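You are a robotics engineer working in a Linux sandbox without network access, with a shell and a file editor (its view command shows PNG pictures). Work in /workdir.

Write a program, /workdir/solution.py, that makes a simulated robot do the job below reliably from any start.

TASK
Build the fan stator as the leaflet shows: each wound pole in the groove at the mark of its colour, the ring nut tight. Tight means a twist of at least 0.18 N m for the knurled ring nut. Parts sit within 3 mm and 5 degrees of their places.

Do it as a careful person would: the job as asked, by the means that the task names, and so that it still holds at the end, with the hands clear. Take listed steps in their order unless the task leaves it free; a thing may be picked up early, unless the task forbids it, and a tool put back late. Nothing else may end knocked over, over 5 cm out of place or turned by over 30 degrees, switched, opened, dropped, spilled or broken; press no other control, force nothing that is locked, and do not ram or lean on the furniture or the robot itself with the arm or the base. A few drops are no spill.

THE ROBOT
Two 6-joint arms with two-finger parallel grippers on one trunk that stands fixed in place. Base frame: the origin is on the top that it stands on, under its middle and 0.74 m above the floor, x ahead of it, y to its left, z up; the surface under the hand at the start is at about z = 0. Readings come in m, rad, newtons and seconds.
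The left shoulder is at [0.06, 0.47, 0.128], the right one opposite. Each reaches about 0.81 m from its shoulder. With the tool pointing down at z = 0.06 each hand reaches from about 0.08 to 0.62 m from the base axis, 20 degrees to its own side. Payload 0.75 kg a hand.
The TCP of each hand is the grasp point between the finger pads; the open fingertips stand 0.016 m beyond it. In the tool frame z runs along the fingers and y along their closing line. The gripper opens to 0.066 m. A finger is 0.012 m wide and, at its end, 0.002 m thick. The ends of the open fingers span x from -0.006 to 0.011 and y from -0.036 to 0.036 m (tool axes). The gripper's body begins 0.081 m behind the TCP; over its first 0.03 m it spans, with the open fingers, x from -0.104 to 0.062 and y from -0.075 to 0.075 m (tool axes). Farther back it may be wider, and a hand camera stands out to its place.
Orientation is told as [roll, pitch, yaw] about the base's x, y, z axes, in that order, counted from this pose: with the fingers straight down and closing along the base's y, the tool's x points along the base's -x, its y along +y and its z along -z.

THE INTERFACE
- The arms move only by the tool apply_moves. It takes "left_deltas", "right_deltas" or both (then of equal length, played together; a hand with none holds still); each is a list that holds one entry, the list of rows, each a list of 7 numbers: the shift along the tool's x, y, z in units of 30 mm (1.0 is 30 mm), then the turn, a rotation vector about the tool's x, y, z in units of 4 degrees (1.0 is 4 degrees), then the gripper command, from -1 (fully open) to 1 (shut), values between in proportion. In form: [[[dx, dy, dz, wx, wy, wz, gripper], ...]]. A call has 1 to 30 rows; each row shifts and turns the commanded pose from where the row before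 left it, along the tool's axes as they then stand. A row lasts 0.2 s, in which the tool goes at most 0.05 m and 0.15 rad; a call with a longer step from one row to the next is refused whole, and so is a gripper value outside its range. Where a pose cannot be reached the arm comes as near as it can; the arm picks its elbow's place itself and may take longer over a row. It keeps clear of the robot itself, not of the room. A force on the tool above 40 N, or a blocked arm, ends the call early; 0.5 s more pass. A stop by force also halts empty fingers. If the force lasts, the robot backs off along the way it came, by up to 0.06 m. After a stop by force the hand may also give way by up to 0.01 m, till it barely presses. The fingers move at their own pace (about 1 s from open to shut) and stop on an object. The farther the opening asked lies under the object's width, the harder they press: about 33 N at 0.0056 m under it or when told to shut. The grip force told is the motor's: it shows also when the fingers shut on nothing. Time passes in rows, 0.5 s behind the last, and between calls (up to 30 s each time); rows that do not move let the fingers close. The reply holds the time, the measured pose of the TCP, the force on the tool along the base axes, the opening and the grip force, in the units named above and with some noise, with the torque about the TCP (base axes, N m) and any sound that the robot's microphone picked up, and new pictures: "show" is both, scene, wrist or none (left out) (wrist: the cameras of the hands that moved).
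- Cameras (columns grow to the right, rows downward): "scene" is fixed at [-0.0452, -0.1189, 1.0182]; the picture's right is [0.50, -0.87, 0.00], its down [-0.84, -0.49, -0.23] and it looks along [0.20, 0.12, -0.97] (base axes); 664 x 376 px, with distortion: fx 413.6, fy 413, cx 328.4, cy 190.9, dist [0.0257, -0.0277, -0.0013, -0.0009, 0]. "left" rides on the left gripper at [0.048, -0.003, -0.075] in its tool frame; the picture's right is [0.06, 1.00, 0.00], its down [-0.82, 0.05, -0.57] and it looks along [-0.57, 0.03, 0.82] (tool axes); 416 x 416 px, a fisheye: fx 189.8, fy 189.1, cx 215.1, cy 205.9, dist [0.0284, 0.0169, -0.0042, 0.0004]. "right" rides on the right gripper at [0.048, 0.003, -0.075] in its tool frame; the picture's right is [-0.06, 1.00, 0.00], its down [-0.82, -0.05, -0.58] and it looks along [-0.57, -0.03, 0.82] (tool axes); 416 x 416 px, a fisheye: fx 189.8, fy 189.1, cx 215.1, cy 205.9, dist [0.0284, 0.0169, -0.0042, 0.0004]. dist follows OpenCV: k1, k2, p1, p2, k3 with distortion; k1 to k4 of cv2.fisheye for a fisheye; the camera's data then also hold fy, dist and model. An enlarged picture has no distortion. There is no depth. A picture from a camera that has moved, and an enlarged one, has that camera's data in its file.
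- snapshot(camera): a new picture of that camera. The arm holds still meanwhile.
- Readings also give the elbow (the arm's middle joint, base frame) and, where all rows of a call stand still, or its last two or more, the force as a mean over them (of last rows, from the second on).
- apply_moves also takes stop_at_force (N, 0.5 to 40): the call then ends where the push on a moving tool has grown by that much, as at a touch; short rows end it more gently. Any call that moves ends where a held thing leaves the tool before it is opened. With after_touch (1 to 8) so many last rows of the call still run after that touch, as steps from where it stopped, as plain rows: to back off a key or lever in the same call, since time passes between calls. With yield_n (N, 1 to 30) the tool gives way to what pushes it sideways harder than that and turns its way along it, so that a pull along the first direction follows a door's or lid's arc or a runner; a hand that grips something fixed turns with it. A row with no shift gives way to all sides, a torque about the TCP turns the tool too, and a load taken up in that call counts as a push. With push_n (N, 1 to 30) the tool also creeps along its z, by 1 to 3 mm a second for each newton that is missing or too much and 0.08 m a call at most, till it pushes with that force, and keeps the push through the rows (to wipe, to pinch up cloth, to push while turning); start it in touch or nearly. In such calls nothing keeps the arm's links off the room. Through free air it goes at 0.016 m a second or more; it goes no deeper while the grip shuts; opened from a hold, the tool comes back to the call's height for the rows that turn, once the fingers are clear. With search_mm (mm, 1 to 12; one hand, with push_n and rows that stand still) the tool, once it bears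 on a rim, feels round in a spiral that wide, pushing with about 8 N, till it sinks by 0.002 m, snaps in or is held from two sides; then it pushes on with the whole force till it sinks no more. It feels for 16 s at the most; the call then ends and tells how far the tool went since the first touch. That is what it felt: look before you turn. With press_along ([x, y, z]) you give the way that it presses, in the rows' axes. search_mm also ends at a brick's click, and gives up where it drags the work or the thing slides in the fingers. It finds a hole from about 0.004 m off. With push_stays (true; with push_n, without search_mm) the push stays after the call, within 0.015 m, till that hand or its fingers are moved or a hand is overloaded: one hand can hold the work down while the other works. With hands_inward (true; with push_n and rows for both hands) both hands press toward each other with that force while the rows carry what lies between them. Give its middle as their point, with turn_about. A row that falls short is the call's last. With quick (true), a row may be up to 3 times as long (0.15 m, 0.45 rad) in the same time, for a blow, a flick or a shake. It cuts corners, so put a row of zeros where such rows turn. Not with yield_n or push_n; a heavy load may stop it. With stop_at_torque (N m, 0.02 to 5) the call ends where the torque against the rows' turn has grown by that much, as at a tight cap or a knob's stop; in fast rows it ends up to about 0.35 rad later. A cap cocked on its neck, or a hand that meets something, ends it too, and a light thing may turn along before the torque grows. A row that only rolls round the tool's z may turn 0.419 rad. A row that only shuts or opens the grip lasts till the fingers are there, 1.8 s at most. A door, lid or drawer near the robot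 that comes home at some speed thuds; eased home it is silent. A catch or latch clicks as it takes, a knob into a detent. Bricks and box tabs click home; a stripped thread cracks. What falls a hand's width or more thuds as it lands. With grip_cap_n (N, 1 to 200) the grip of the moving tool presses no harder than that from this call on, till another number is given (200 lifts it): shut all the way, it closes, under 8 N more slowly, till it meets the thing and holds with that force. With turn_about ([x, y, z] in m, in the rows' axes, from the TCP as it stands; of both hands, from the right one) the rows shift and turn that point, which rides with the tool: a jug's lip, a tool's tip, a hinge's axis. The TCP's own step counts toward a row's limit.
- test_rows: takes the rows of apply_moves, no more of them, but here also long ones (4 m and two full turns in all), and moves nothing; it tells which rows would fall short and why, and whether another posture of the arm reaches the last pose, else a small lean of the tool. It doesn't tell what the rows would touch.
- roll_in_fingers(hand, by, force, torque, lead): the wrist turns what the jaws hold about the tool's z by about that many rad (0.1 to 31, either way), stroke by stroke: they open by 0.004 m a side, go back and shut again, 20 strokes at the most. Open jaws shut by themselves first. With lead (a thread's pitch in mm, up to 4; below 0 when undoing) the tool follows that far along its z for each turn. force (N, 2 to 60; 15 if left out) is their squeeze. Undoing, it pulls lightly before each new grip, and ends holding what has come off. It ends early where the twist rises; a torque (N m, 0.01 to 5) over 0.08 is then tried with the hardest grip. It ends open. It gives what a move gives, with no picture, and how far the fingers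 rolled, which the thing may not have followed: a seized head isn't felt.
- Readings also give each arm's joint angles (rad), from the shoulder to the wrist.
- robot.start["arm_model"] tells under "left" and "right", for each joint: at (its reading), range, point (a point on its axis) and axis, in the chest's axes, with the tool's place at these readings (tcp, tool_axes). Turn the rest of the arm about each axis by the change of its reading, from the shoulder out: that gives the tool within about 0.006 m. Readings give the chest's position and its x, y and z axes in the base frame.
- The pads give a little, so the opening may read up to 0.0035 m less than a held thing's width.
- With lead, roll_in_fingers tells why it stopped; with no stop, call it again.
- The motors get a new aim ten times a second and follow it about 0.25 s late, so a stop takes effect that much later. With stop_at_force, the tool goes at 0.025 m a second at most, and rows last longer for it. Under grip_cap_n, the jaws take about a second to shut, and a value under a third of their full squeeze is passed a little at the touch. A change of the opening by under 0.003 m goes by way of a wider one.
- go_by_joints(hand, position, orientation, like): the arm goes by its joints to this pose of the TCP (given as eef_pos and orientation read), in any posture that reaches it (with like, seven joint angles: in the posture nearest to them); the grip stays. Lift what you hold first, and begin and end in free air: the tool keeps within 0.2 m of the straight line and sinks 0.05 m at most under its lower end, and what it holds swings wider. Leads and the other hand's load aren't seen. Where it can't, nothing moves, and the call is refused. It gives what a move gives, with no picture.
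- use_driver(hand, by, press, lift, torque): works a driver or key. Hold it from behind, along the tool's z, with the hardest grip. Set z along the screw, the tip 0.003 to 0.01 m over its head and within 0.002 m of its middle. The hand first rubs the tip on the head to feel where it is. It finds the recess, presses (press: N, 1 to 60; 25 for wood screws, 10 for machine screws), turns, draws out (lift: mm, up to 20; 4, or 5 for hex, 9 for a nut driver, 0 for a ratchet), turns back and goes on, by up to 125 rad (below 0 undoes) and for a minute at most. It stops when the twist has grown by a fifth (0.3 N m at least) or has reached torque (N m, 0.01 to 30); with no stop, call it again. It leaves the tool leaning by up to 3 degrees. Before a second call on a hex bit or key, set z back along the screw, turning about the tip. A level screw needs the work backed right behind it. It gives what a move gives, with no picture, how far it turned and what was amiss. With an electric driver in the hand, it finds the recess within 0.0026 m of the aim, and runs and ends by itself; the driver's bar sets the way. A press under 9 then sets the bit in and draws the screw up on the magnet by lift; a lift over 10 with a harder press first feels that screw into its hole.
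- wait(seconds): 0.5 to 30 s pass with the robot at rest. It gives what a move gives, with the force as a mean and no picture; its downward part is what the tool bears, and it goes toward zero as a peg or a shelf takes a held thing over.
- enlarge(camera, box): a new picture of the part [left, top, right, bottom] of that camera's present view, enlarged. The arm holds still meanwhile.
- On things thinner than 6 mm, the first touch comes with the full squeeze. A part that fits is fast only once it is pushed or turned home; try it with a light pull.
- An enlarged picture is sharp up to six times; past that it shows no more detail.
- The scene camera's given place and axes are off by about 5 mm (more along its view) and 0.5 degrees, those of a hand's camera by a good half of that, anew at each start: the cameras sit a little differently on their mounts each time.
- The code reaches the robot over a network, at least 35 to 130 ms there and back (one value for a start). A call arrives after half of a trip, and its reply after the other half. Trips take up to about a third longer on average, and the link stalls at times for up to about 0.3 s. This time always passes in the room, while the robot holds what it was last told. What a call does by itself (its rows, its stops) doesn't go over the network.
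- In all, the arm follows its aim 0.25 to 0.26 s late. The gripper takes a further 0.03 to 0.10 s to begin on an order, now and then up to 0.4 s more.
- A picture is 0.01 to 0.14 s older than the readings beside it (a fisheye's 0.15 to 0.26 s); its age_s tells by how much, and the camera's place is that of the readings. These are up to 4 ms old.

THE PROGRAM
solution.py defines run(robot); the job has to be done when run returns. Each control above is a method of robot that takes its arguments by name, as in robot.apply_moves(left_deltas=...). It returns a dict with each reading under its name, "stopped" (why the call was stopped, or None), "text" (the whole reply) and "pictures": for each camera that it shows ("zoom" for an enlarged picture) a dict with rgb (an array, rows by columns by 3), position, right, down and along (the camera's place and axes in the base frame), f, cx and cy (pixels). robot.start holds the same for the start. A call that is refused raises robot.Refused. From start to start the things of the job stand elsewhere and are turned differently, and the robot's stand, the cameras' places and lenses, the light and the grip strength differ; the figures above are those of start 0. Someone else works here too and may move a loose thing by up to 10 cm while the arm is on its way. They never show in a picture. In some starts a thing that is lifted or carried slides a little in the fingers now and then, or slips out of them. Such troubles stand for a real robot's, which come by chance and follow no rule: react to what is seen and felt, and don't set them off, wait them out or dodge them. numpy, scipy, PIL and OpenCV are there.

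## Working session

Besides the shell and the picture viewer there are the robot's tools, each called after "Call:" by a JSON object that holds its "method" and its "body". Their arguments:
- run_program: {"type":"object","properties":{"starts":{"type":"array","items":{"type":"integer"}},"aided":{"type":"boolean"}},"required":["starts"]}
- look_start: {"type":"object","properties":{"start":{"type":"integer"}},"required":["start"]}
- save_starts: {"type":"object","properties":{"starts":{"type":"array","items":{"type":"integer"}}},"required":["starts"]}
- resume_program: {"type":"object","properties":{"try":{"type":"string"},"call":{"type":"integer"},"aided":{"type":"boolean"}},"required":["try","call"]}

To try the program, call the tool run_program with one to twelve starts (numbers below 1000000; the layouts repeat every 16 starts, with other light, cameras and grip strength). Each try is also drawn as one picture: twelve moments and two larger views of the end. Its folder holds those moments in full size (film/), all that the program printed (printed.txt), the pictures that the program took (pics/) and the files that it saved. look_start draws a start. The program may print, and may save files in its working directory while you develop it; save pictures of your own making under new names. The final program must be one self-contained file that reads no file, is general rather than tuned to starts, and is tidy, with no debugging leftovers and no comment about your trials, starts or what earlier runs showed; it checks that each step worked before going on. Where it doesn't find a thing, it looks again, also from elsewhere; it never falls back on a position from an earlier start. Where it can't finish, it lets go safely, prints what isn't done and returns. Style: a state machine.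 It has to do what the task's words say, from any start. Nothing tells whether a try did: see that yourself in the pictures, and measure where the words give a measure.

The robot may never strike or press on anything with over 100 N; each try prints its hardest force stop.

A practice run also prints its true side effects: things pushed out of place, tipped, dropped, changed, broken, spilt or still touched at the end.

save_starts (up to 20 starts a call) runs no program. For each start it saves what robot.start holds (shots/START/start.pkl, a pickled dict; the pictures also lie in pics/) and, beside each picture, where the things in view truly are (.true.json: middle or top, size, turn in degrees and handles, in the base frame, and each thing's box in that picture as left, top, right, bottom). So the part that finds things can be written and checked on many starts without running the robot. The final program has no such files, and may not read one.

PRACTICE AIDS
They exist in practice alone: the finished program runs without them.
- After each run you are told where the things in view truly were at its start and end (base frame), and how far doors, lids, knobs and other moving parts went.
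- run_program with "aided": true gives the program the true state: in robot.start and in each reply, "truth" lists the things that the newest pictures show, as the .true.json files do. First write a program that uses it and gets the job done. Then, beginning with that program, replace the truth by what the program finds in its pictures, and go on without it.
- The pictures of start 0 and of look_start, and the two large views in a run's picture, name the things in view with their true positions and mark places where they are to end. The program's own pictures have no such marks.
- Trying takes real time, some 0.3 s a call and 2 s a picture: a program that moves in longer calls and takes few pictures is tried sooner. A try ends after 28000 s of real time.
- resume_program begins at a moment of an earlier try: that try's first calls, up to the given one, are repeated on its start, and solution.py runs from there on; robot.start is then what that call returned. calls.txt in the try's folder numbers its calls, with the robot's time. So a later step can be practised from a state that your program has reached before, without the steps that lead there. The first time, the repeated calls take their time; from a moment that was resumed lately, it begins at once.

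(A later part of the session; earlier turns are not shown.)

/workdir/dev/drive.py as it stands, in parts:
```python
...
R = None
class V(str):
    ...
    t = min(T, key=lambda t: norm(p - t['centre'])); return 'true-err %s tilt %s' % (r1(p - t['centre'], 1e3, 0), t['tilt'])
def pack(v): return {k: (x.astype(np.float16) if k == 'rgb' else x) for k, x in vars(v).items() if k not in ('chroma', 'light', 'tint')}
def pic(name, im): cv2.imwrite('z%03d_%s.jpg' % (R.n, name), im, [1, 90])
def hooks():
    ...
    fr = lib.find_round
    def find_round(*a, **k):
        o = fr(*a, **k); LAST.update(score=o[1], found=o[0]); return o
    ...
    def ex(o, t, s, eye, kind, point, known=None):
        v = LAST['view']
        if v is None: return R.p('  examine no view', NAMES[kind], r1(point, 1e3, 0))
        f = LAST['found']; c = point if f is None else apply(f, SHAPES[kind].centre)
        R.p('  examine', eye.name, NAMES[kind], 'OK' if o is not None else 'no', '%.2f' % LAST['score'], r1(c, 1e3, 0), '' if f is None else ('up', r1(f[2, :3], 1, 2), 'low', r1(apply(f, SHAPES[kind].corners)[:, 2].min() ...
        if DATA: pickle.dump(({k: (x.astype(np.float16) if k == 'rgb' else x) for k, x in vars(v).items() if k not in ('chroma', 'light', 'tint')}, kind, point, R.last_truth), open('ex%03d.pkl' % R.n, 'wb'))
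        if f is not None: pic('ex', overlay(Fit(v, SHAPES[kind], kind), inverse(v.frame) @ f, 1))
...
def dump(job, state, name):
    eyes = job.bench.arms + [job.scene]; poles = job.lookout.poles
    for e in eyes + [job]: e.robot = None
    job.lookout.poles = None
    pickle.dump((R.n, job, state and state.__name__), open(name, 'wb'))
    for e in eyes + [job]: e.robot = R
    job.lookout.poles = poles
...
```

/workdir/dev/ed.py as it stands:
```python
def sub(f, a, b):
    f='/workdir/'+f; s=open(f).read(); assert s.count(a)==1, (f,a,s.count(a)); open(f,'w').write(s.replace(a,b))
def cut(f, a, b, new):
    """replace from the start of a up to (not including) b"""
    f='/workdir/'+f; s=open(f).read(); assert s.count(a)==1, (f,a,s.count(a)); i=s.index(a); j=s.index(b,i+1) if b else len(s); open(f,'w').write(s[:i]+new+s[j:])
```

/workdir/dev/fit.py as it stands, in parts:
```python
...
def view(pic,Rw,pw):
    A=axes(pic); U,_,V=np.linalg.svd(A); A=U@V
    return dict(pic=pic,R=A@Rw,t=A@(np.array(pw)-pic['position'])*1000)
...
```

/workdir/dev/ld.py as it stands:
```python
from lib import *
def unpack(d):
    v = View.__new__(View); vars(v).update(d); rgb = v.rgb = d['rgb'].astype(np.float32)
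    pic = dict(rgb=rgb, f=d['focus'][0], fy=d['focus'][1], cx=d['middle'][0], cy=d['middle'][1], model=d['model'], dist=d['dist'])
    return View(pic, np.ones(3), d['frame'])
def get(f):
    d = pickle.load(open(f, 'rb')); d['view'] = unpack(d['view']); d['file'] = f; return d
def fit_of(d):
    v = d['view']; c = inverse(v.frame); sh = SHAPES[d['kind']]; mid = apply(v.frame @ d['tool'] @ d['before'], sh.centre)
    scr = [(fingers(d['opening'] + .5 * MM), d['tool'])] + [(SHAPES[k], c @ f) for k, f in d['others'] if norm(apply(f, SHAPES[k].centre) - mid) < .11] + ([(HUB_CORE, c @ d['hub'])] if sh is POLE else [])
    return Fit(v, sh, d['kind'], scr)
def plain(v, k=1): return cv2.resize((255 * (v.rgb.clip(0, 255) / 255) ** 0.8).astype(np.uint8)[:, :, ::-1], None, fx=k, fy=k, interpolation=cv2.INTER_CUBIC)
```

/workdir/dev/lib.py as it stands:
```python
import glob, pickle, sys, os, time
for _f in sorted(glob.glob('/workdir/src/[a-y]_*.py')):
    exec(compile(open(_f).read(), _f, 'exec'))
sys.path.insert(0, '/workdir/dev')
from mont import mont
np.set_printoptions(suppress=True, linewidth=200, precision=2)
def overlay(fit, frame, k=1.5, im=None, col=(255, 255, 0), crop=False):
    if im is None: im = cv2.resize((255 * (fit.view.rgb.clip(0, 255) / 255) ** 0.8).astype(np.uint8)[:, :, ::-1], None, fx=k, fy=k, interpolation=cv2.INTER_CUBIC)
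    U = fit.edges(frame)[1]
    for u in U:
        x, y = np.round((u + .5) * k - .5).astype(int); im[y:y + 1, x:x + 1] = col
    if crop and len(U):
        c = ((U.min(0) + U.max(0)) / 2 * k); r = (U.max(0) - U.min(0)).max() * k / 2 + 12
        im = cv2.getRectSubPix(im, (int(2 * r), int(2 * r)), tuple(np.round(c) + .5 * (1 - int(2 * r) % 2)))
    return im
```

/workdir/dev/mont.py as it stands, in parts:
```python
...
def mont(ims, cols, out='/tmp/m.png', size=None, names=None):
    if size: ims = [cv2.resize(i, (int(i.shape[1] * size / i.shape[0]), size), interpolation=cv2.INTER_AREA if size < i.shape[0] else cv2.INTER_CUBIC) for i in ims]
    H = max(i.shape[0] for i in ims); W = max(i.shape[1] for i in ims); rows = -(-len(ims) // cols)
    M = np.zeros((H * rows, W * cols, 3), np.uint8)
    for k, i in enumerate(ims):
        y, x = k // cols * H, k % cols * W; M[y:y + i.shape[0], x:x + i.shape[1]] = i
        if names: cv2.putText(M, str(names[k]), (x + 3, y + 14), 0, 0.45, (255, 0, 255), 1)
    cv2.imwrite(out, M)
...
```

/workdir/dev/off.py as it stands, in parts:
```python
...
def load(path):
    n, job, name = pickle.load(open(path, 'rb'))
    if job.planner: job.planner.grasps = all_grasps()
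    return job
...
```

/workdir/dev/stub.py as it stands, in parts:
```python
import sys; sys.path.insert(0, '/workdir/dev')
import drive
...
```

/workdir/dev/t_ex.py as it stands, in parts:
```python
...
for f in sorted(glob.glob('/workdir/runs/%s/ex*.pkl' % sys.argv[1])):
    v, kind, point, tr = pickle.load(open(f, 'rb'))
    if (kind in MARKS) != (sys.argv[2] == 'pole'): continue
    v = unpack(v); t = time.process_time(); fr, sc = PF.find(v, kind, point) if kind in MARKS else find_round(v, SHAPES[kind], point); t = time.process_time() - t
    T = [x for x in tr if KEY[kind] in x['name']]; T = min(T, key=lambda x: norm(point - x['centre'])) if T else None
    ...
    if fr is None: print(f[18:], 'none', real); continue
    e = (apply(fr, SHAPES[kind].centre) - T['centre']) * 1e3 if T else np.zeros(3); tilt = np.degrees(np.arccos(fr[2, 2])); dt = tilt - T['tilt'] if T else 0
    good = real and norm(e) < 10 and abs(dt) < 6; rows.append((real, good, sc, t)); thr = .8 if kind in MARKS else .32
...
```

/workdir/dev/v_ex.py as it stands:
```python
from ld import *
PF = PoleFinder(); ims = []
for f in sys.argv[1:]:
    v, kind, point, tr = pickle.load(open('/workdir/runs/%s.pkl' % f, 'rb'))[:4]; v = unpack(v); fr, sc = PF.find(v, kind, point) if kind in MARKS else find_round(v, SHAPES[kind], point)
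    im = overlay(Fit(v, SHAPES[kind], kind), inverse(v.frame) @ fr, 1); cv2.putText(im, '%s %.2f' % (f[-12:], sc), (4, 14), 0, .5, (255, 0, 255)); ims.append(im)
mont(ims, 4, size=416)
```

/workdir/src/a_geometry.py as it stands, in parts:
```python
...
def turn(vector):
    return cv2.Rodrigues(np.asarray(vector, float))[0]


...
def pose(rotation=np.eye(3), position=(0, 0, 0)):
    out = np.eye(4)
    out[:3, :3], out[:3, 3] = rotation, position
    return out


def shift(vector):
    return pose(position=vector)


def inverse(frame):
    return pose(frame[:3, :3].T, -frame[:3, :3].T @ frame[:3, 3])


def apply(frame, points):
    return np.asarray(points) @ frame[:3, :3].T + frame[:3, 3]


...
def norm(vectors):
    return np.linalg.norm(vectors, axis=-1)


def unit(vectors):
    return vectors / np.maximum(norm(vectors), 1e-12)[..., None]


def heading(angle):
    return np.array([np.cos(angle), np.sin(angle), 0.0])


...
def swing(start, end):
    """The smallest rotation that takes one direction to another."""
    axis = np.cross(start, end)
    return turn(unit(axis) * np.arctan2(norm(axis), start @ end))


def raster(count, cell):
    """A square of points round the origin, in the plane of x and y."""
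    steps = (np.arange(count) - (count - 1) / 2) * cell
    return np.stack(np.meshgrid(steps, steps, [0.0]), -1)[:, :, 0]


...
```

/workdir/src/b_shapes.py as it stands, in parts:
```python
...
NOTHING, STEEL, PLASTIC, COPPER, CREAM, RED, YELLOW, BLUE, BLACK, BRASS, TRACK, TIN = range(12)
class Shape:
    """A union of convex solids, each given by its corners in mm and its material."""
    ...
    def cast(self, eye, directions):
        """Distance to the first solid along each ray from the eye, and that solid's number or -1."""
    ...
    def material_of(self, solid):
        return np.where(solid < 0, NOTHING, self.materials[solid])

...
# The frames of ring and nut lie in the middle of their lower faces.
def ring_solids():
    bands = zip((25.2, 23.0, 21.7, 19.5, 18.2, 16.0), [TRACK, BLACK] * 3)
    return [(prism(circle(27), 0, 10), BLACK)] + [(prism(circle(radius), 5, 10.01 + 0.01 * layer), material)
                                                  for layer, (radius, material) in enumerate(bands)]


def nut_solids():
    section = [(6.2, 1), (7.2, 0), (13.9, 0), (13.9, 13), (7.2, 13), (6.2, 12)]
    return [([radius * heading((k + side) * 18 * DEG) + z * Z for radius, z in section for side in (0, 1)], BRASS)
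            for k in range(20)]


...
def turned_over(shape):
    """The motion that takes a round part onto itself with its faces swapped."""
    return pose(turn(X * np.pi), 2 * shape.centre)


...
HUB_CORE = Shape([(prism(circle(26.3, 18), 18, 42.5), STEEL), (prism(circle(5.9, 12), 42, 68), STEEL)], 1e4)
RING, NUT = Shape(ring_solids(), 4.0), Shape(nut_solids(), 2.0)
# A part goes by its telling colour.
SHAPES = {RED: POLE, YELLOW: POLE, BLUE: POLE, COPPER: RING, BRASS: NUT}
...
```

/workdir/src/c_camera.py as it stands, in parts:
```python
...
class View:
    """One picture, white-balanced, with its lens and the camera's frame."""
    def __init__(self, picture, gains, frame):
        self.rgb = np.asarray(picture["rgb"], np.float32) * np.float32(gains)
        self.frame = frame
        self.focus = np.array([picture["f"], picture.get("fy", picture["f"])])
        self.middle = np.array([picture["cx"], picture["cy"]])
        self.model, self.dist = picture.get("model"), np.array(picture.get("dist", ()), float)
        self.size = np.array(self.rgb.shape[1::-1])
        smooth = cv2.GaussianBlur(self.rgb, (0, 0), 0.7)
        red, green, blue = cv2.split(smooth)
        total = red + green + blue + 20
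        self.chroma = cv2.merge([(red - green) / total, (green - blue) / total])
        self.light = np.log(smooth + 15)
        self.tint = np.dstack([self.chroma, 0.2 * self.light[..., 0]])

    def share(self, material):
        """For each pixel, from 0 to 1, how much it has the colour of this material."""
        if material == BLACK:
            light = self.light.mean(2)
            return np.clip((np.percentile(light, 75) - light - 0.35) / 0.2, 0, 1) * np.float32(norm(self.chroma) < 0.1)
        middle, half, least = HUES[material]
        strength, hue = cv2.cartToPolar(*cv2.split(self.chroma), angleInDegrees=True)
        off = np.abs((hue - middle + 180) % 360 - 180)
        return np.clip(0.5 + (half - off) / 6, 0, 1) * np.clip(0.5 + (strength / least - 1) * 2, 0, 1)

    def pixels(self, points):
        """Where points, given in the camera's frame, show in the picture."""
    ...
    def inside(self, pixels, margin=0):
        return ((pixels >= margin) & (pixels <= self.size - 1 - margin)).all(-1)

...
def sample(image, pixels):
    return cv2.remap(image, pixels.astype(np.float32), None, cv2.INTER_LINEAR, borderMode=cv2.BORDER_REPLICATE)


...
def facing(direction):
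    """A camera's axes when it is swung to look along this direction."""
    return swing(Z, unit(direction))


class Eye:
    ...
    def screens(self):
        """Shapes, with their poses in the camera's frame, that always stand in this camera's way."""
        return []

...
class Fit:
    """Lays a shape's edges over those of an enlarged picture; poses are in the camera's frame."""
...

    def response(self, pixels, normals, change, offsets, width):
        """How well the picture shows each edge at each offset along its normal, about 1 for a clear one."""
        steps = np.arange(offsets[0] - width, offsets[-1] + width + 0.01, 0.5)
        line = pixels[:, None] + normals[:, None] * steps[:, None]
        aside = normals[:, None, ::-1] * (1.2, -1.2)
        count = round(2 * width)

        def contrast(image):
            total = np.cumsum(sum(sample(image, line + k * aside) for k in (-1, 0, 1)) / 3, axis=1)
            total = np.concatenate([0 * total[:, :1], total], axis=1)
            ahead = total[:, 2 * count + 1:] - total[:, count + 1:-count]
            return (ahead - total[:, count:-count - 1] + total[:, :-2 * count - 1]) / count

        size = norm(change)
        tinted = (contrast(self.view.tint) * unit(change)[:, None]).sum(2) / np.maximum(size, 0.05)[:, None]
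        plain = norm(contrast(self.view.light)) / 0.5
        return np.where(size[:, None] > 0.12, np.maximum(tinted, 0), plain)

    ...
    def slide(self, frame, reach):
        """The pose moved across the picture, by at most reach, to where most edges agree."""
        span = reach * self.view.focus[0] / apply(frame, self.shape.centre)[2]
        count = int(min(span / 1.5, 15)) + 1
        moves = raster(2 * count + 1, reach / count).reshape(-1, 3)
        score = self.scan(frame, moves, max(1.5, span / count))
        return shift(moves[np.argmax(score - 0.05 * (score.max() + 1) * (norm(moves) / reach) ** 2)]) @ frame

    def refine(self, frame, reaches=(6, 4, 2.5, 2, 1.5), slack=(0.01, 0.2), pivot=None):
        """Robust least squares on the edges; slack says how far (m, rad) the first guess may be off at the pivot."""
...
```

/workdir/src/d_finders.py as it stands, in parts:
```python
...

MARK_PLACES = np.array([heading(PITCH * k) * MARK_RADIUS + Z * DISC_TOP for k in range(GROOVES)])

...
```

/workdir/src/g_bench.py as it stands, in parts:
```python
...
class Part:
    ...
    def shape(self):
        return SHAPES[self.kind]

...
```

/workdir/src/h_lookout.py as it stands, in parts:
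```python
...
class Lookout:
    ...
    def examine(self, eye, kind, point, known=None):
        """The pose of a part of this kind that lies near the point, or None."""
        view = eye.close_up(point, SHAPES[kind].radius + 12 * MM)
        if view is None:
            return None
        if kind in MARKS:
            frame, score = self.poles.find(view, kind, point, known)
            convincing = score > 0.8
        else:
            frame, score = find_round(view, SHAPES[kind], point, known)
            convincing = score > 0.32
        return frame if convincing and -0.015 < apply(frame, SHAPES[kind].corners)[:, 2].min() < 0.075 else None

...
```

View /tmp/m.png

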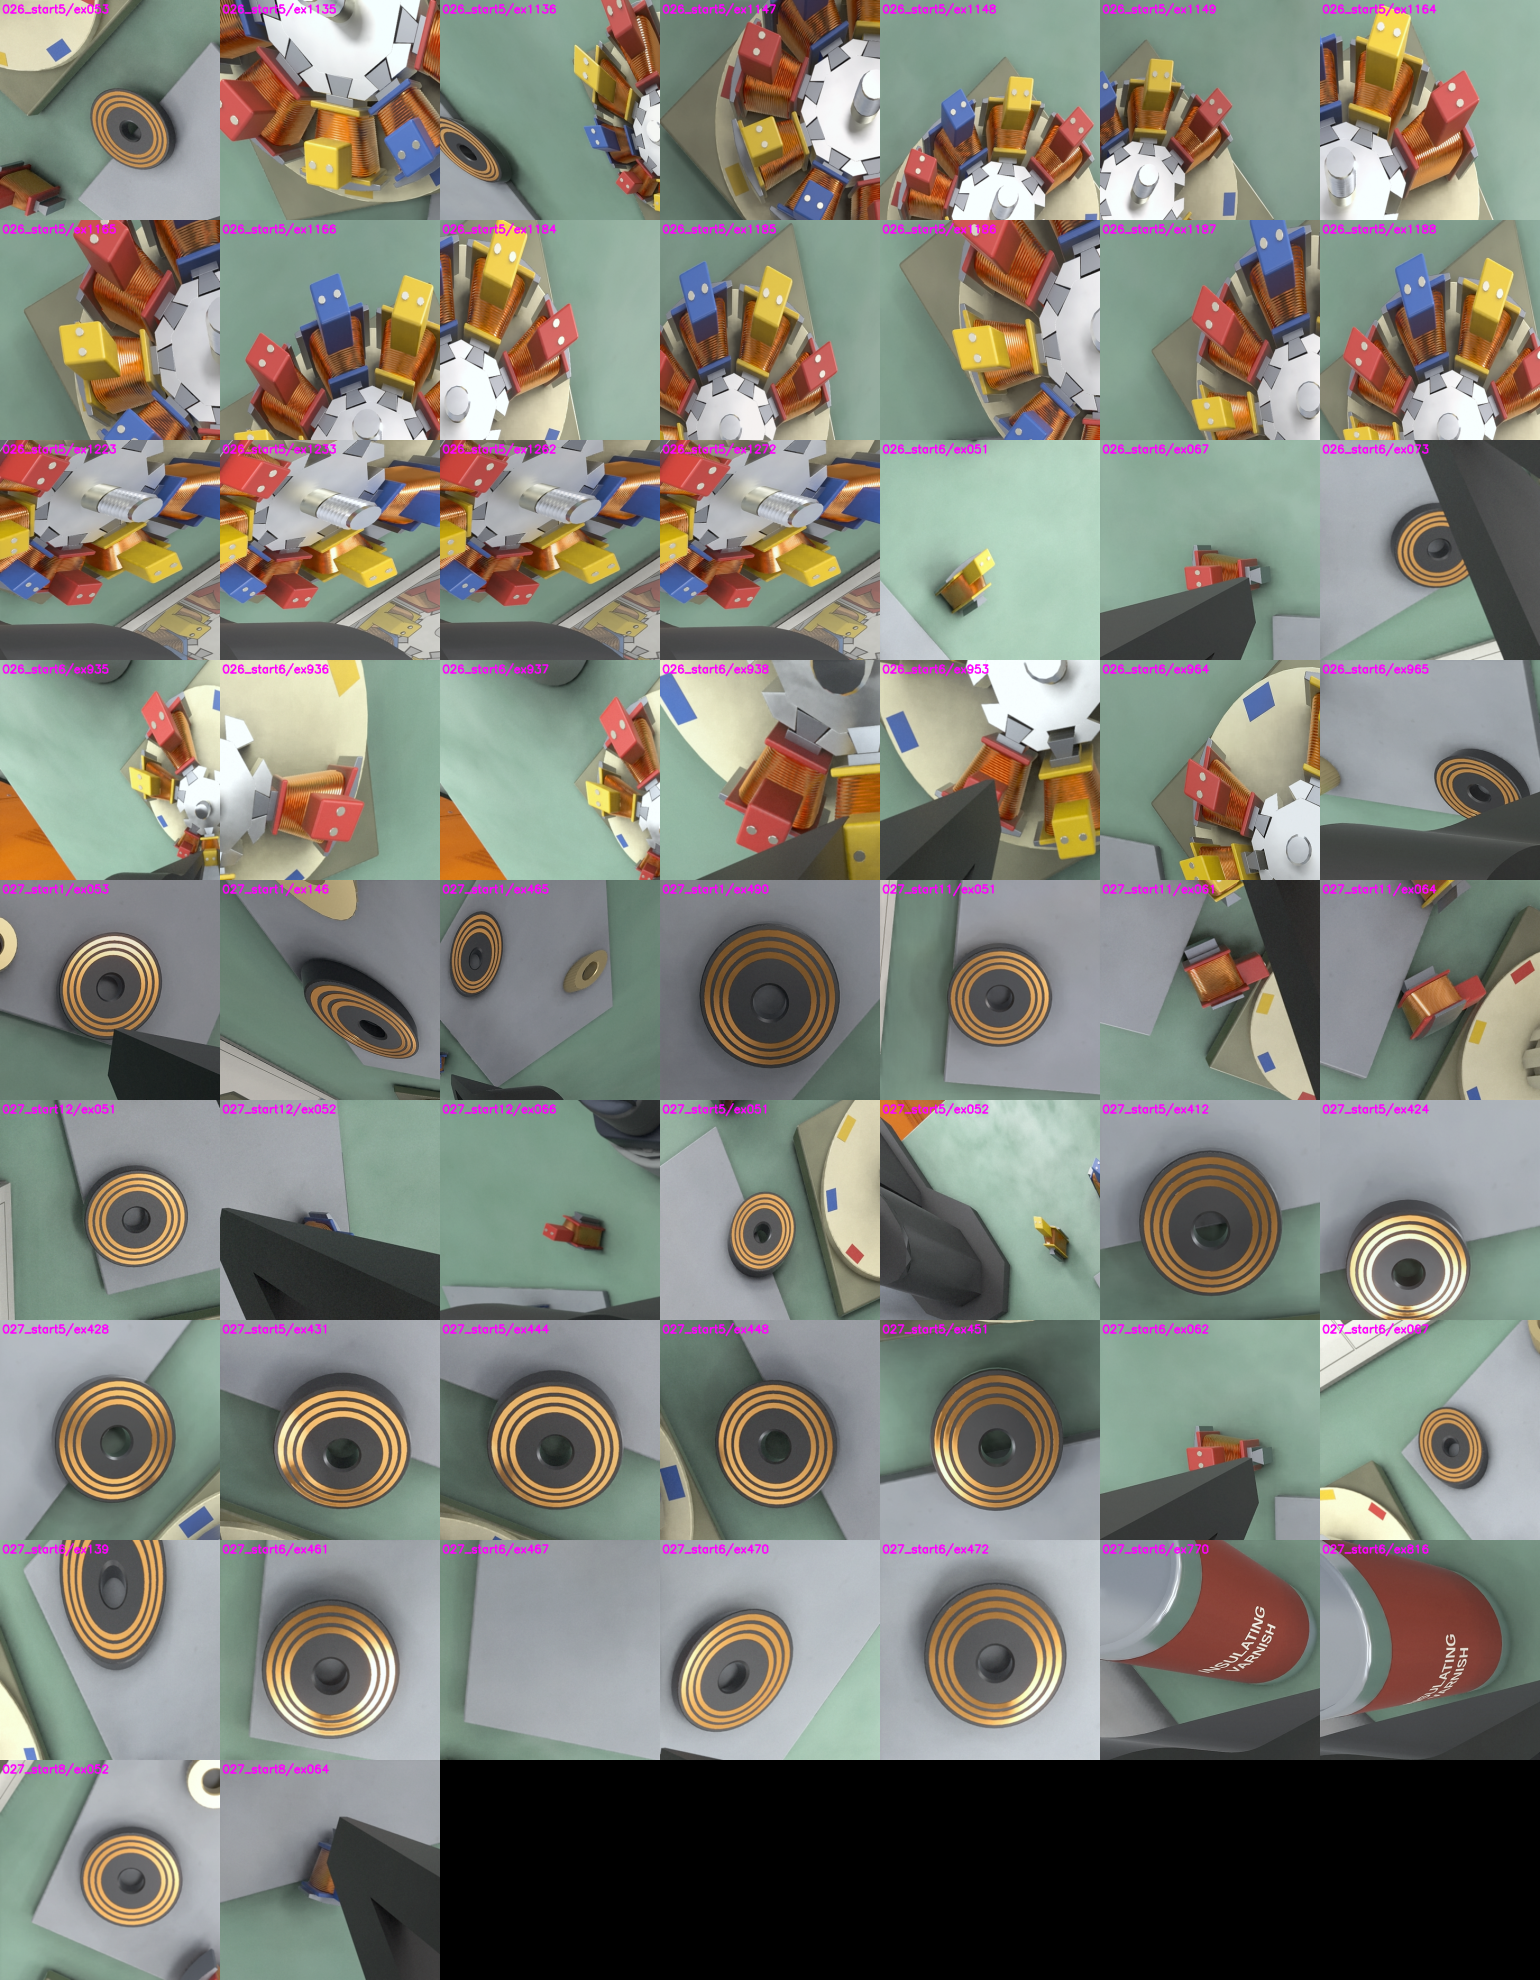

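```bash
cd /workdir/dev && cat > /tmp/e.py <<'E'
import sys; sys.path.insert(0,'/workdir/dev')
from ed import *
sub('src/b_shapes.py','''def ring_solids():
    bands = zip((25.2, 23.0, 21.7, 19.5, 18.2, 16.0), [TRACK, BLACK] * 3)
''','''def ring_solids(*radii):
    bands = zip(radii, itertools.cycle([TRACK, BLACK]))
''')
sub('src/b_shapes.py','''RING, NUT = Shape(ring_solids(), 4.0), Shape(nut_solids(), 2.0)
''','''RING, NUT = Shape(ring_solids(25.2, 23.0, 21.7, 19.5, 18.2, 16.0), 4.0), Shape(nut_solids(), 2.0)
MERGED_RING = Shape(ring_solids(26.5, 16.0), 4.0)
''')
sub('src/c_camera.py','''        self.rgb = np.asarray(picture["rgb"], np.float32) * np.float32(gains)
        self.frame = frame
''','''        self.picture, self.gains, self.frame = picture, gains, frame
        self.rgb = np.asarray(picture["rgb"], np.float32) * np.float32(gains)
''')
sub('src/c_camera.py','''    def share(self, material):
''','''    def merged(self, width):
        """The view with dark lines up to this width in pixels filled in."""
        kernel = cv2.getStructuringElement(cv2.MORPH_ELLIPSE, (int(width) | 1,) * 2)
        return View(dict(self.picture, rgb=cv2.morphologyEx(self.rgb, cv2.MORPH_CLOSE, kernel)), np.ones(3), self.frame)

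    def share(self, material):
''')
sub('src/c_camera.py','''        self.picture, self.gains, self.frame = picture, gains, frame''','''        self.picture, self.frame = picture, frame''')
cut('src/d_finders.py','def find_round(','MARK_PLACES = ','''def find_round(view, shape, point, known=None, screens=()):
    """The pose in the base frame, and its score, of the ring or the nut near the point."""
    to_camera = inverse(view.frame)
    scale = view.focus[0] / apply(to_camera, point)[2] * MM
    fit = Fit(view, shape, screens=screens)
    if shape is RING:
        rough, leans = Fit(view.merged(2.6 * scale), MERGED_RING, screens=screens), [(0, 1), (25, 6), (85, 8), (155, 6), (180, 1)]
        body, coloured = BLACK, np.maximum(view.share(BLACK), view.share(COPPER) * 0.5)
    else:
        rough, leans = fit, [(0, 1), (30, 6), (85, 8)]
        body, coloured = BRASS, cv2.dilate(view.share(BRASS) * np.float32(norm(view.chroma) < 0.21), np.ones((3, 3)))
    guesses = [pose(turn(heading(2 * np.pi * k / count) * lean * DEG), point) @ shift(-shape.centre)
               for lean, count in leans for k in range(count)] + ([] if known is None else [known])
    found = []
    for guess in guesses:
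        frame = rough.slide(rough.slide(to_camera @ guess, 16 * MM), 3 * MM)
        frame = rough.refine(frame, np.maximum(np.array([0.15, 0.11, 0.07]) * shape.radius / MM * scale, 1.5), (0.01, 0.3))
        frame = fit.refine(frame, np.maximum(np.array([1.2, 0.9, 0.7, 0.5, 0.4]) * scale, 1.5), (0.01, 0.3))
        match = np.clip(2 * fit.cover(frame, body, coloured) - 0.4, 0, 1)
        level = abs((view.frame @ frame)[2, 2]) > np.cos(5 * DEG)
        found.append((match * fit.evidence * (1 + 0.15 * level), match * fit.quality, view.frame @ frame))
    _, score, frame = max(found, key=lambda entry: entry[0])
    if shape is NUT and frame[:3, 2] @ (Z if known is None else known[:3, 2] + 0.3 * Z) < 0:
        frame = frame @ turned_over(NUT)
    return frame, score


''')
sub('src/c_camera.py','''    def response(self, pixels''','''    def cover(self, frame, material, share):
        """The mean of a share over where this material of the shape should show; 0 if little of it is in sight."""
        middle = apply(frame, self.shape.centre)
        rays = unit(middle + raster(24, self.shape.radius / 12).reshape(-1, 3) @ facing(middle).T)
        distance, solid = self.shape.cast(inverse(frame)[:3, 3], rays @ frame[:3, :3])
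        drawn = self.shape.material_of(solid) == material
        shown = drawn & self.view.inside(self.view.pixels(rays))
        for screen, place in self.screens:
            shown &= screen.cast(inverse(place)[:3, 3], rays @ place[:3, :3])[0] > distance
        return sample(share, self.view.pixels(rays[shown])[None]).mean() if shown.sum() > 0.35 * drawn.sum() else 0.0

    def response(self, pixels''')
sub('src/h_lookout.py','''            frame, score = find_round(view, SHAPES[kind], point, known)
''','''            screens = eye.screens() + [(HUB_CORE, inverse(view.frame) @ self.bench.hub)]
            frame, score = find_round(view, SHAPES[kind], point, known, screens)
''')
sub('dev/drive.py','''if k not in ('chroma', 'light', 'tint')}
def pic''','''if k not in ('chroma', 'light', 'tint', 'picture')}
def pic''')
sub('dev/drive.py','''pickle.dump(({k: (x.astype(np.float16) if k == 'rgb' else x) for k, x in vars(v).items() if k not in ('chroma', 'light', 'tint')}, kind, point, R.last_truth), ''','''pickle.dump((pack(v), kind, point, R.last_truth, eye.screens() and (eye.opening, eye.screens()[0][1]), s.bench.hub), ''')
E
python /tmp/e.py && sed -i "s/v, kind, point, tr = pickle.load(open(f, 'rb'))$/v, kind, point, tr, *more = pickle.load(open(f, 'rb'))/; s/find_round(v, SHAPES\[kind\], point); t =/find_round(v, SHAPES[kind], point, None, ([(fingers(more[0][0] + .0005), more[0][1])] if more and more[0] else []) + ([(HUB_CORE, inverse(v.frame) @ more[1])] if more else [])); t =/" t_ex.py && python t_ex.py '027_start*' round
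```

```text
start1/ex053.pkl connection ring real True score 0.47 [-1.  4. -2.] tilt 28 0 dist 0.30
start1/ex120.pkl ring nut real True score 0.15 [ 3.  0. -4.] tilt 2 0 dist 0.20
start1/ex130.pkl ring nut real True score 0.22 [ 3. -0. -4.] tilt 2 0 dist 0.20
start1/ex604.pkl ring nut real True score 0.43 [4. 1. 6.] tilt 9 0 dist 0.16
start1/ex608.pkl ring nut real True score 0.58 [ 2. -1. -2.] tilt 7 0 dist 0.16
start5/ex424.pkl connection ring real True score 0.28 [1. 1. 4.] tilt 15 16 dist 0.19
start6/ex519.pkl ring nut real True score 0.62 [ 4. -0. -2.] tilt 1 180 dist 0.24
start6/ex521.pkl ring nut real True score 0.66 [ 4. -2. -4.] tilt 1 180 dist 0.16
start6/ex568.pkl ring nut real True score 0.47 [2. 1. 2.] tilt 33 180 dist 0.15
start6/ex573.pkl ring nut real True score 0.74 [ 2. -1. -3.] tilt 21 180 dist 0.15
start6/ex619.pkl ring nut real True score 0.38 [ 6. -0.  6.] tilt 4 180 dist 0.16
start6/ex623.pkl ring nut real True score 0.50 [ 6.  2. -0.] tilt 2 180 dist 0.16
start6/ex661.pkl ring nut real True score 0.42 [ 5.  4. -3.] tilt 3 180 dist 0.16
start6/ex665.pkl ring nut real True score 0.46 [ 5.  4. -4.] tilt 3 180 dist 0.16
start6/ex697.pkl ring nut real True score 0.54 [ 5.  3. -1.] tilt 2 180 dist 0.17
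start6/ex702.pkl ring nut real True score 0.39 [1. 7. 0.] tilt 27 180 dist 0.16
start6/ex709.pkl ring nut real True score 0.35 [ 4. -1. 10.] tilt 24 180 dist 0.16
start6/ex739.pkl ring nut real True score 0.07 [39. -9. -8.] tilt 9 180 dist 0.16
71 good [0.15 0.26 0.55] bad [0.5  0.54 0.58 0.62 0.66 0.74] cpu 0.8522640558028173
```

```bash
cd /workdir/dev && python v_ex.py 027_start1/ex053 027_start5/ex424 027_start1/ex604 027_start1/ex608 027_start6/ex568 027_start6/ex573 027_start6/ex702 027_start6/ex709
```

```text
(no output)
```

View /tmp/m.png

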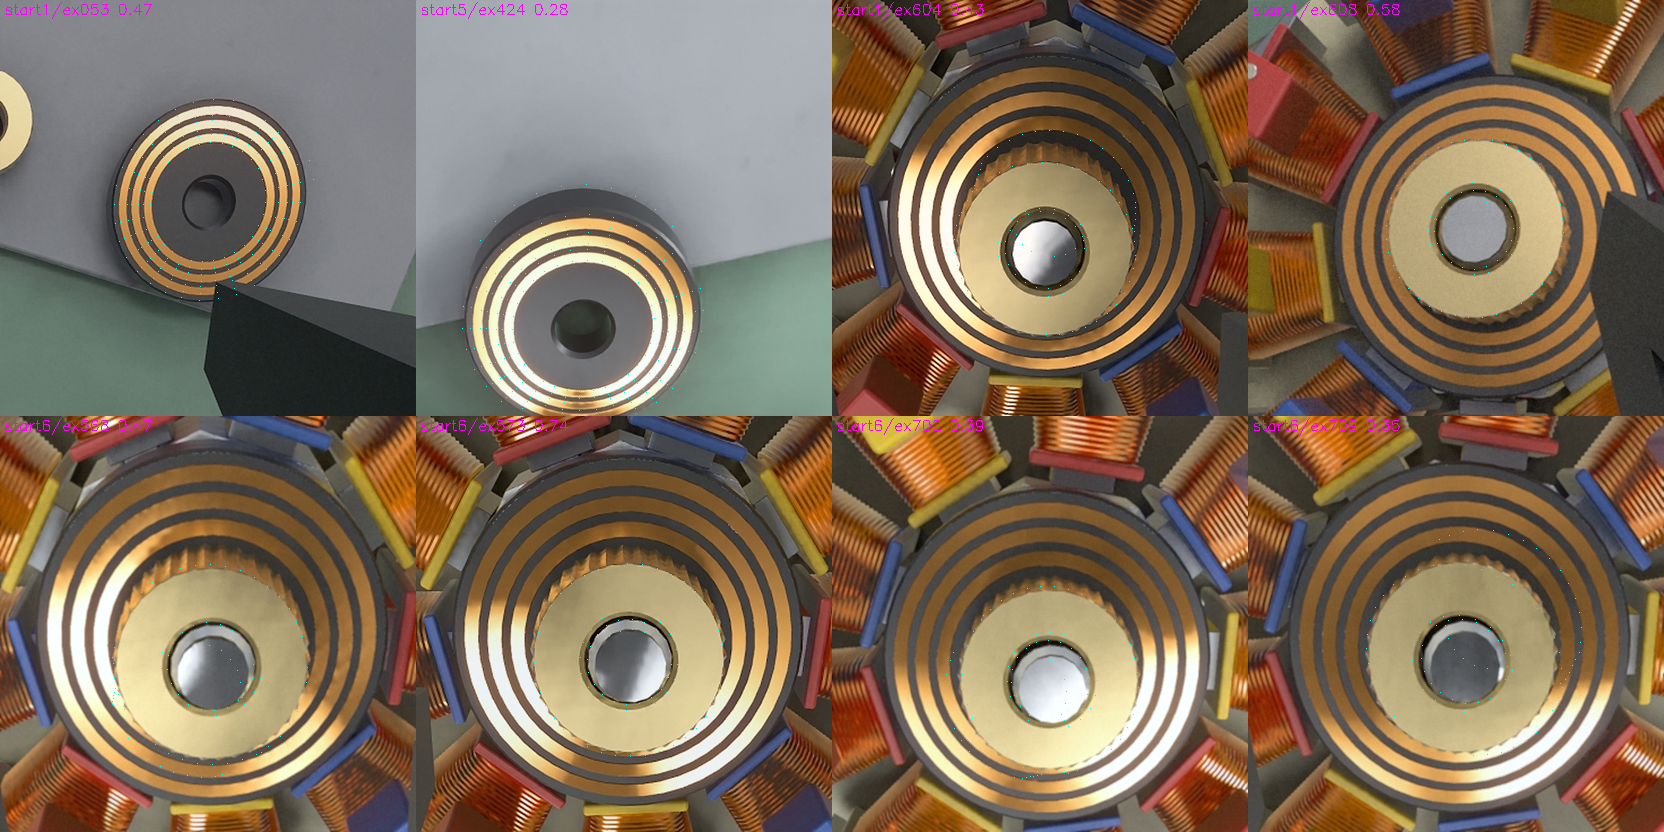

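```bash
cd /workdir/dev && cat > /tmp/e.py <<'E'
import sys; sys.path.insert(0,'/workdir/dev')
from ed import *
cut('src/d_finders.py','def find_round(','MARK_PLACES = ','''def find_round(view, shape, point, known=None, screens=()):
    """The pose in the base frame, and its score, of the ring or the nut near the point; a level one is preferred."""
    to_camera = inverse(view.frame)
    scale = view.focus[0] / apply(to_camera, point)[2] * MM
    fit = rough = Fit(view, shape, screens=screens)
    leans = [(0, 1), (27, 6), (85, 8)]
    if shape is RING:
        rough, leans = Fit(view.merged(2.6 * scale), MERGED_RING, screens=screens), leans + [(155, 6), (180, 1)]
        body, coloured = BLACK, np.maximum(view.share(BLACK, 0.05), view.share(COPPER) * 0.5)
    else:
        body, coloured = BRASS, cv2.dilate(view.share(BRASS) * np.float32(norm(view.chroma) < 0.21), np.ones((3, 3)))

    def rated(guess):
        level = abs(guess[2, 2]) > np.cos(3 * DEG)
        slack = (0.01, 0.01 if level else 0.3)
        frame = rough.slide(rough.slide(to_camera @ guess, 16 * MM), 3 * MM)
        frame = rough.refine(frame, np.maximum(np.array([0.15, 0.11, 0.07]) * shape.radius / MM * scale, 1.5), slack)
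        frame = fit.refine(frame, np.maximum(np.array([1.2, 0.9, 0.7, 0.5, 0.4]) * scale, 1.5), slack)
        match = np.clip(2 * fit.cover(frame, body, coloured) - 0.4, 0, 1)
        return match * fit.evidence * (1.2 if level else 1), match * fit.quality, view.frame @ frame

    found = [rated(pose(turn(heading(2 * np.pi * k / count) * lean * DEG), point) @ shift(-shape.centre))
             for lean, count in leans for k in range(count)] + ([] if known is None else [rated(known)])
    best = max(found, key=lambda entry: entry[0])[2]
    face, axis = apply(best, 2 * shape.centre), best[:3, 2]
    sight = unit(face - view.frame[:3, 3])
    for normal in (Z * np.sign(axis[2]), 2 * (axis @ sight) * sight - axis):
        found.append(rated(pose(swing(axis, normal) @ best[:3, :3], face) @ shift(-2 * shape.centre)))
    _, score, frame = max(found, key=lambda entry: entry[0])
    if shape is NUT and frame[:3, 2] @ (Z if known is None else known[:3, 2] + 0.3 * Z) < 0:
        frame = frame @ turned_over(NUT)
    return frame, score


''')
sub('src/c_camera.py','''    def share(self, material):
        """For each pixel, from 0 to 1, how much it has the colour of this material."""
        if material == BLACK:
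            light = self.light.mean(2)
            return np.clip((np.percentile(light, 75) - light - 0.35) / 0.2, 0, 1) * np.float32(norm(self.chroma) < 0.1)
''','''    def share(self, material, darker=0.35):
        """For each pixel, from 0 to 1, how much it has the colour of this material; black is so much darker than most."""
        if material == BLACK:
            light = self.light.mean(2)
            return np.clip((np.percentile(light, 75) - light - darker) / 0.2, 0, 1) * np.float32(norm(self.chroma) < 0.1)
''')
sub('dev/t_ex.py',"dt = tilt - T['tilt'] if T else 0","dt = tilt - (180 - T['tilt'] if kind == BRASS and T['tilt'] > 90 else T['tilt']) if T else 0")
E
python /tmp/e.py && python t_ex.py '027_start*' round; ls ../runs/02[3-6]*/ex*.pkl | wc -l
```

```text
start1/ex053.pkl connection ring real True score 0.28 [-0.  3. -6.] tilt 2 0 dist 0.30
start1/ex120.pkl ring nut real True score 0.14 [ 2.  0. -2.] tilt 0 0 dist 0.20
start1/ex130.pkl ring nut real True score 0.19 [ 1.  0. -2.] tilt 0 0 dist 0.20
start11/ex051.pkl connection ring real True score 0.43 [-2.  6. -1.] tilt 36 0 dist 0.31
start11/ex064.pkl connection ring real False score 0.35 [-63. 254.  -6.] tilt 87 0 dist 0.33
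start6/ex573.pkl ring nut real True score 0.75 [ 2. -1. -3.] tilt 21 180 dist 0.15
start6/ex619.pkl ring nut real True score 0.52 [ 5.  6. -1.] tilt 36 180 dist 0.16
start6/ex709.pkl ring nut real True score 0.38 [4. 4. 5.] tilt 25 180 dist 0.16
start6/ex739.pkl ring nut real True score 0.10 [ 40. -11.  -6.] tilt 17 180 dist 0.16
71 good [0.14 0.29 0.54] bad [0.3  0.35 0.38 0.43 0.52 0.75] cpu 1.431103707154929
197
```

```bash
cd /workdir/dev && python - <<'E'
from ld import *
ims=[]
for f in ['027_start1/ex053','027_start11/ex051','027_start11/ex064','027_start5/ex431']:
    v,kind,point,tr=pickle.load(open('/workdir/runs/%s.pkl'%f,'rb'))[:4]; v=unpack(v)
    c=inverse(v.frame); scale=v.focus[0]/apply(c,point)[2]*MM; print(scale)
    rough=Fit(v.merged(2.6*scale),MERGED_RING); fit=Fit(v,RING)
    fr=rough.slide(rough.slide(c@shift(point-RING.centre),16*MM),3*MM)
    fr=rough.refine(fr,np.maximum(np.array([.15,.11,.07])*RING.radius/MM*scale,1.5),(0.01,0.01)); print(rough.quality, RING.radius)
    ims.append(overlay(rough,fr,2,col=(0,0,255),crop=True))
    fr=fit.refine(fr,np.maximum(np.array([1.2,.9,.7,.5,.4])*scale,1.5),(0.01,0.01)); print(fit.quality)
    ims.append(overlay(fit,fr,2,col=(0,0,255),crop=True))
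mont(ims,4,size=416)
E
```

```text
3.428575653330835
0.7225780559995594 0.02746453895480498
0.1881319515780875
3.5763279998837856
0.7594451415942055 0.02746453895480498
0.19218370940166682
2.724846889683737
0.15292811131305814 0.02746453895480498
0.024964295761253
4.771729411728235
0.5292479829525532 0.02746453895480498
0.08010151752303163
```

View /tmp/m.png

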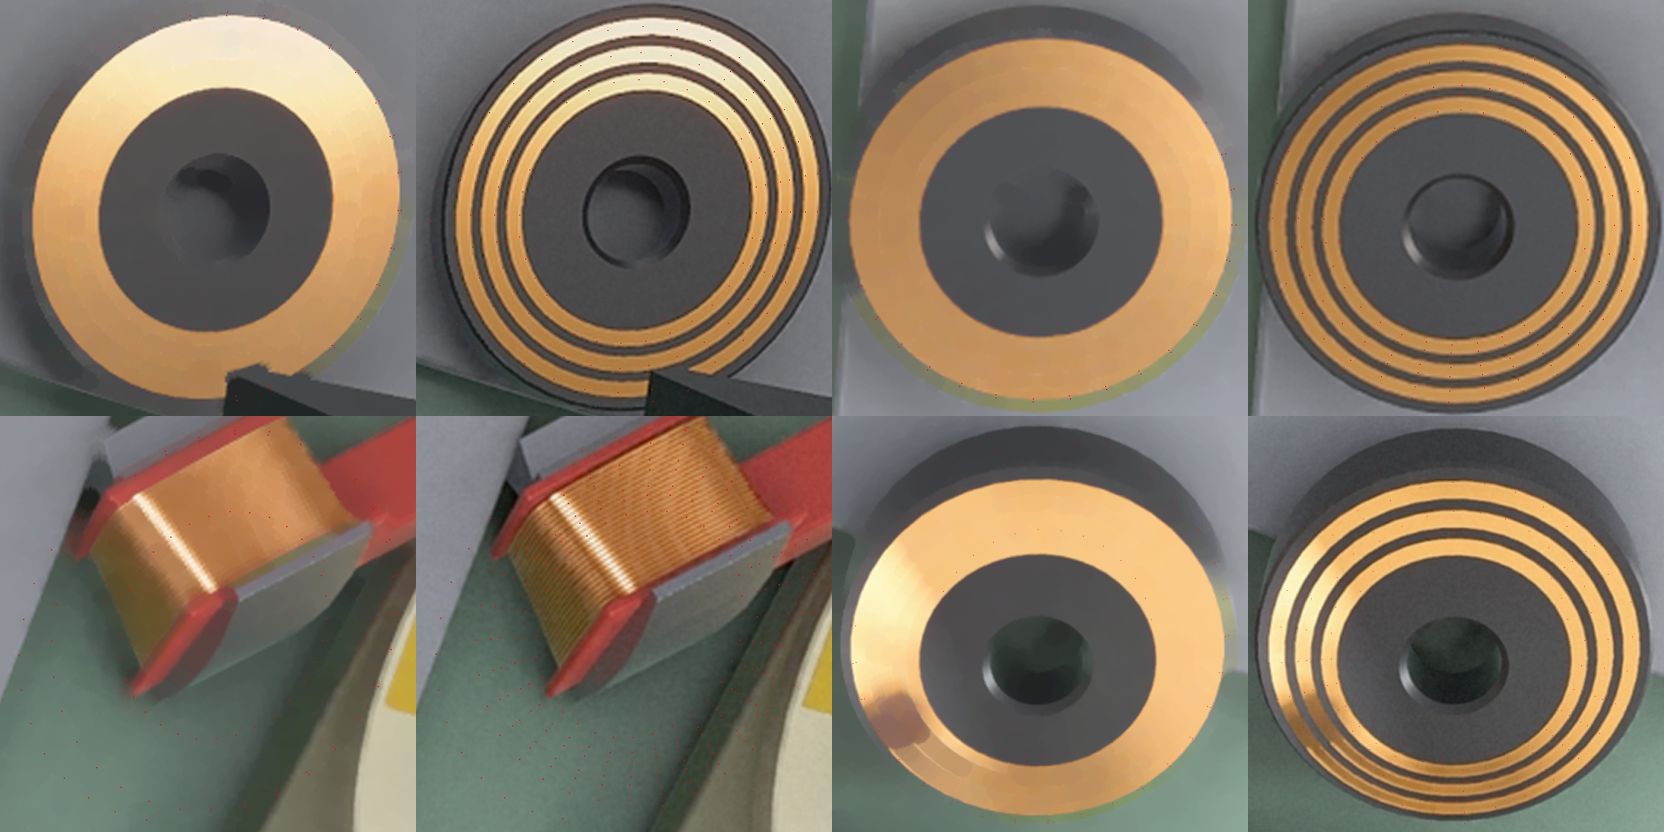

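```bash
cd /workdir/dev && sed -i 's/ring_solids(26.5, 16.0)/ring_solids(25.2, 16.0)/' ../src/b_shapes.py && sed -i 's/np.float32(norm(self.chroma) < 0.1)/np.float32(norm(self.chroma) < 0.05)/' ../src/c_camera.py && python t_ex.py '027_start*' round; python - <<'E'
import pickle,glob
for f in sorted(glob.glob('/workdir/runs/02[3-6]*/ex*.pkl'))[::40]:
    d=pickle.load(open(f,'rb')); print(f,len(d),d[1])
E
```

```text
start1/ex120.pkl ring nut real True score 0.14 [ 2.  0. -2.] tilt 0 0 dist 0.20
start1/ex130.pkl ring nut real True score 0.19 [ 1.  0. -2.] tilt 0 0 dist 0.20
start6/ex573.pkl ring nut real True score 0.75 [ 2. -1. -3.] tilt 21 180 dist 0.15
start6/ex619.pkl ring nut real True score 0.52 [ 5.  6. -1.] tilt 36 180 dist 0.16
start6/ex709.pkl ring nut real True score 0.38 [4. 4. 5.] tilt 25 180 dist 0.16
start6/ex739.pkl ring nut real True score 0.10 [ 40. -11.  -6.] tilt 17 180 dist 0.16
71 good [0.14 0.4  0.55] bad [0.21 0.24 0.27 0.38 0.52 0.75] cpu 1.3696984865774653
/workdir/runs/026_start5/ex050.pkl 4 5
/workdir/runs/026_start5/ex1151.pkl 4 9
/workdir/runs/026_start5/ex1219.pkl 4 5
/workdir/runs/026_start5/ex443.pkl 4 5
/workdir/runs/026_start6/ex444.pkl 4 6
```

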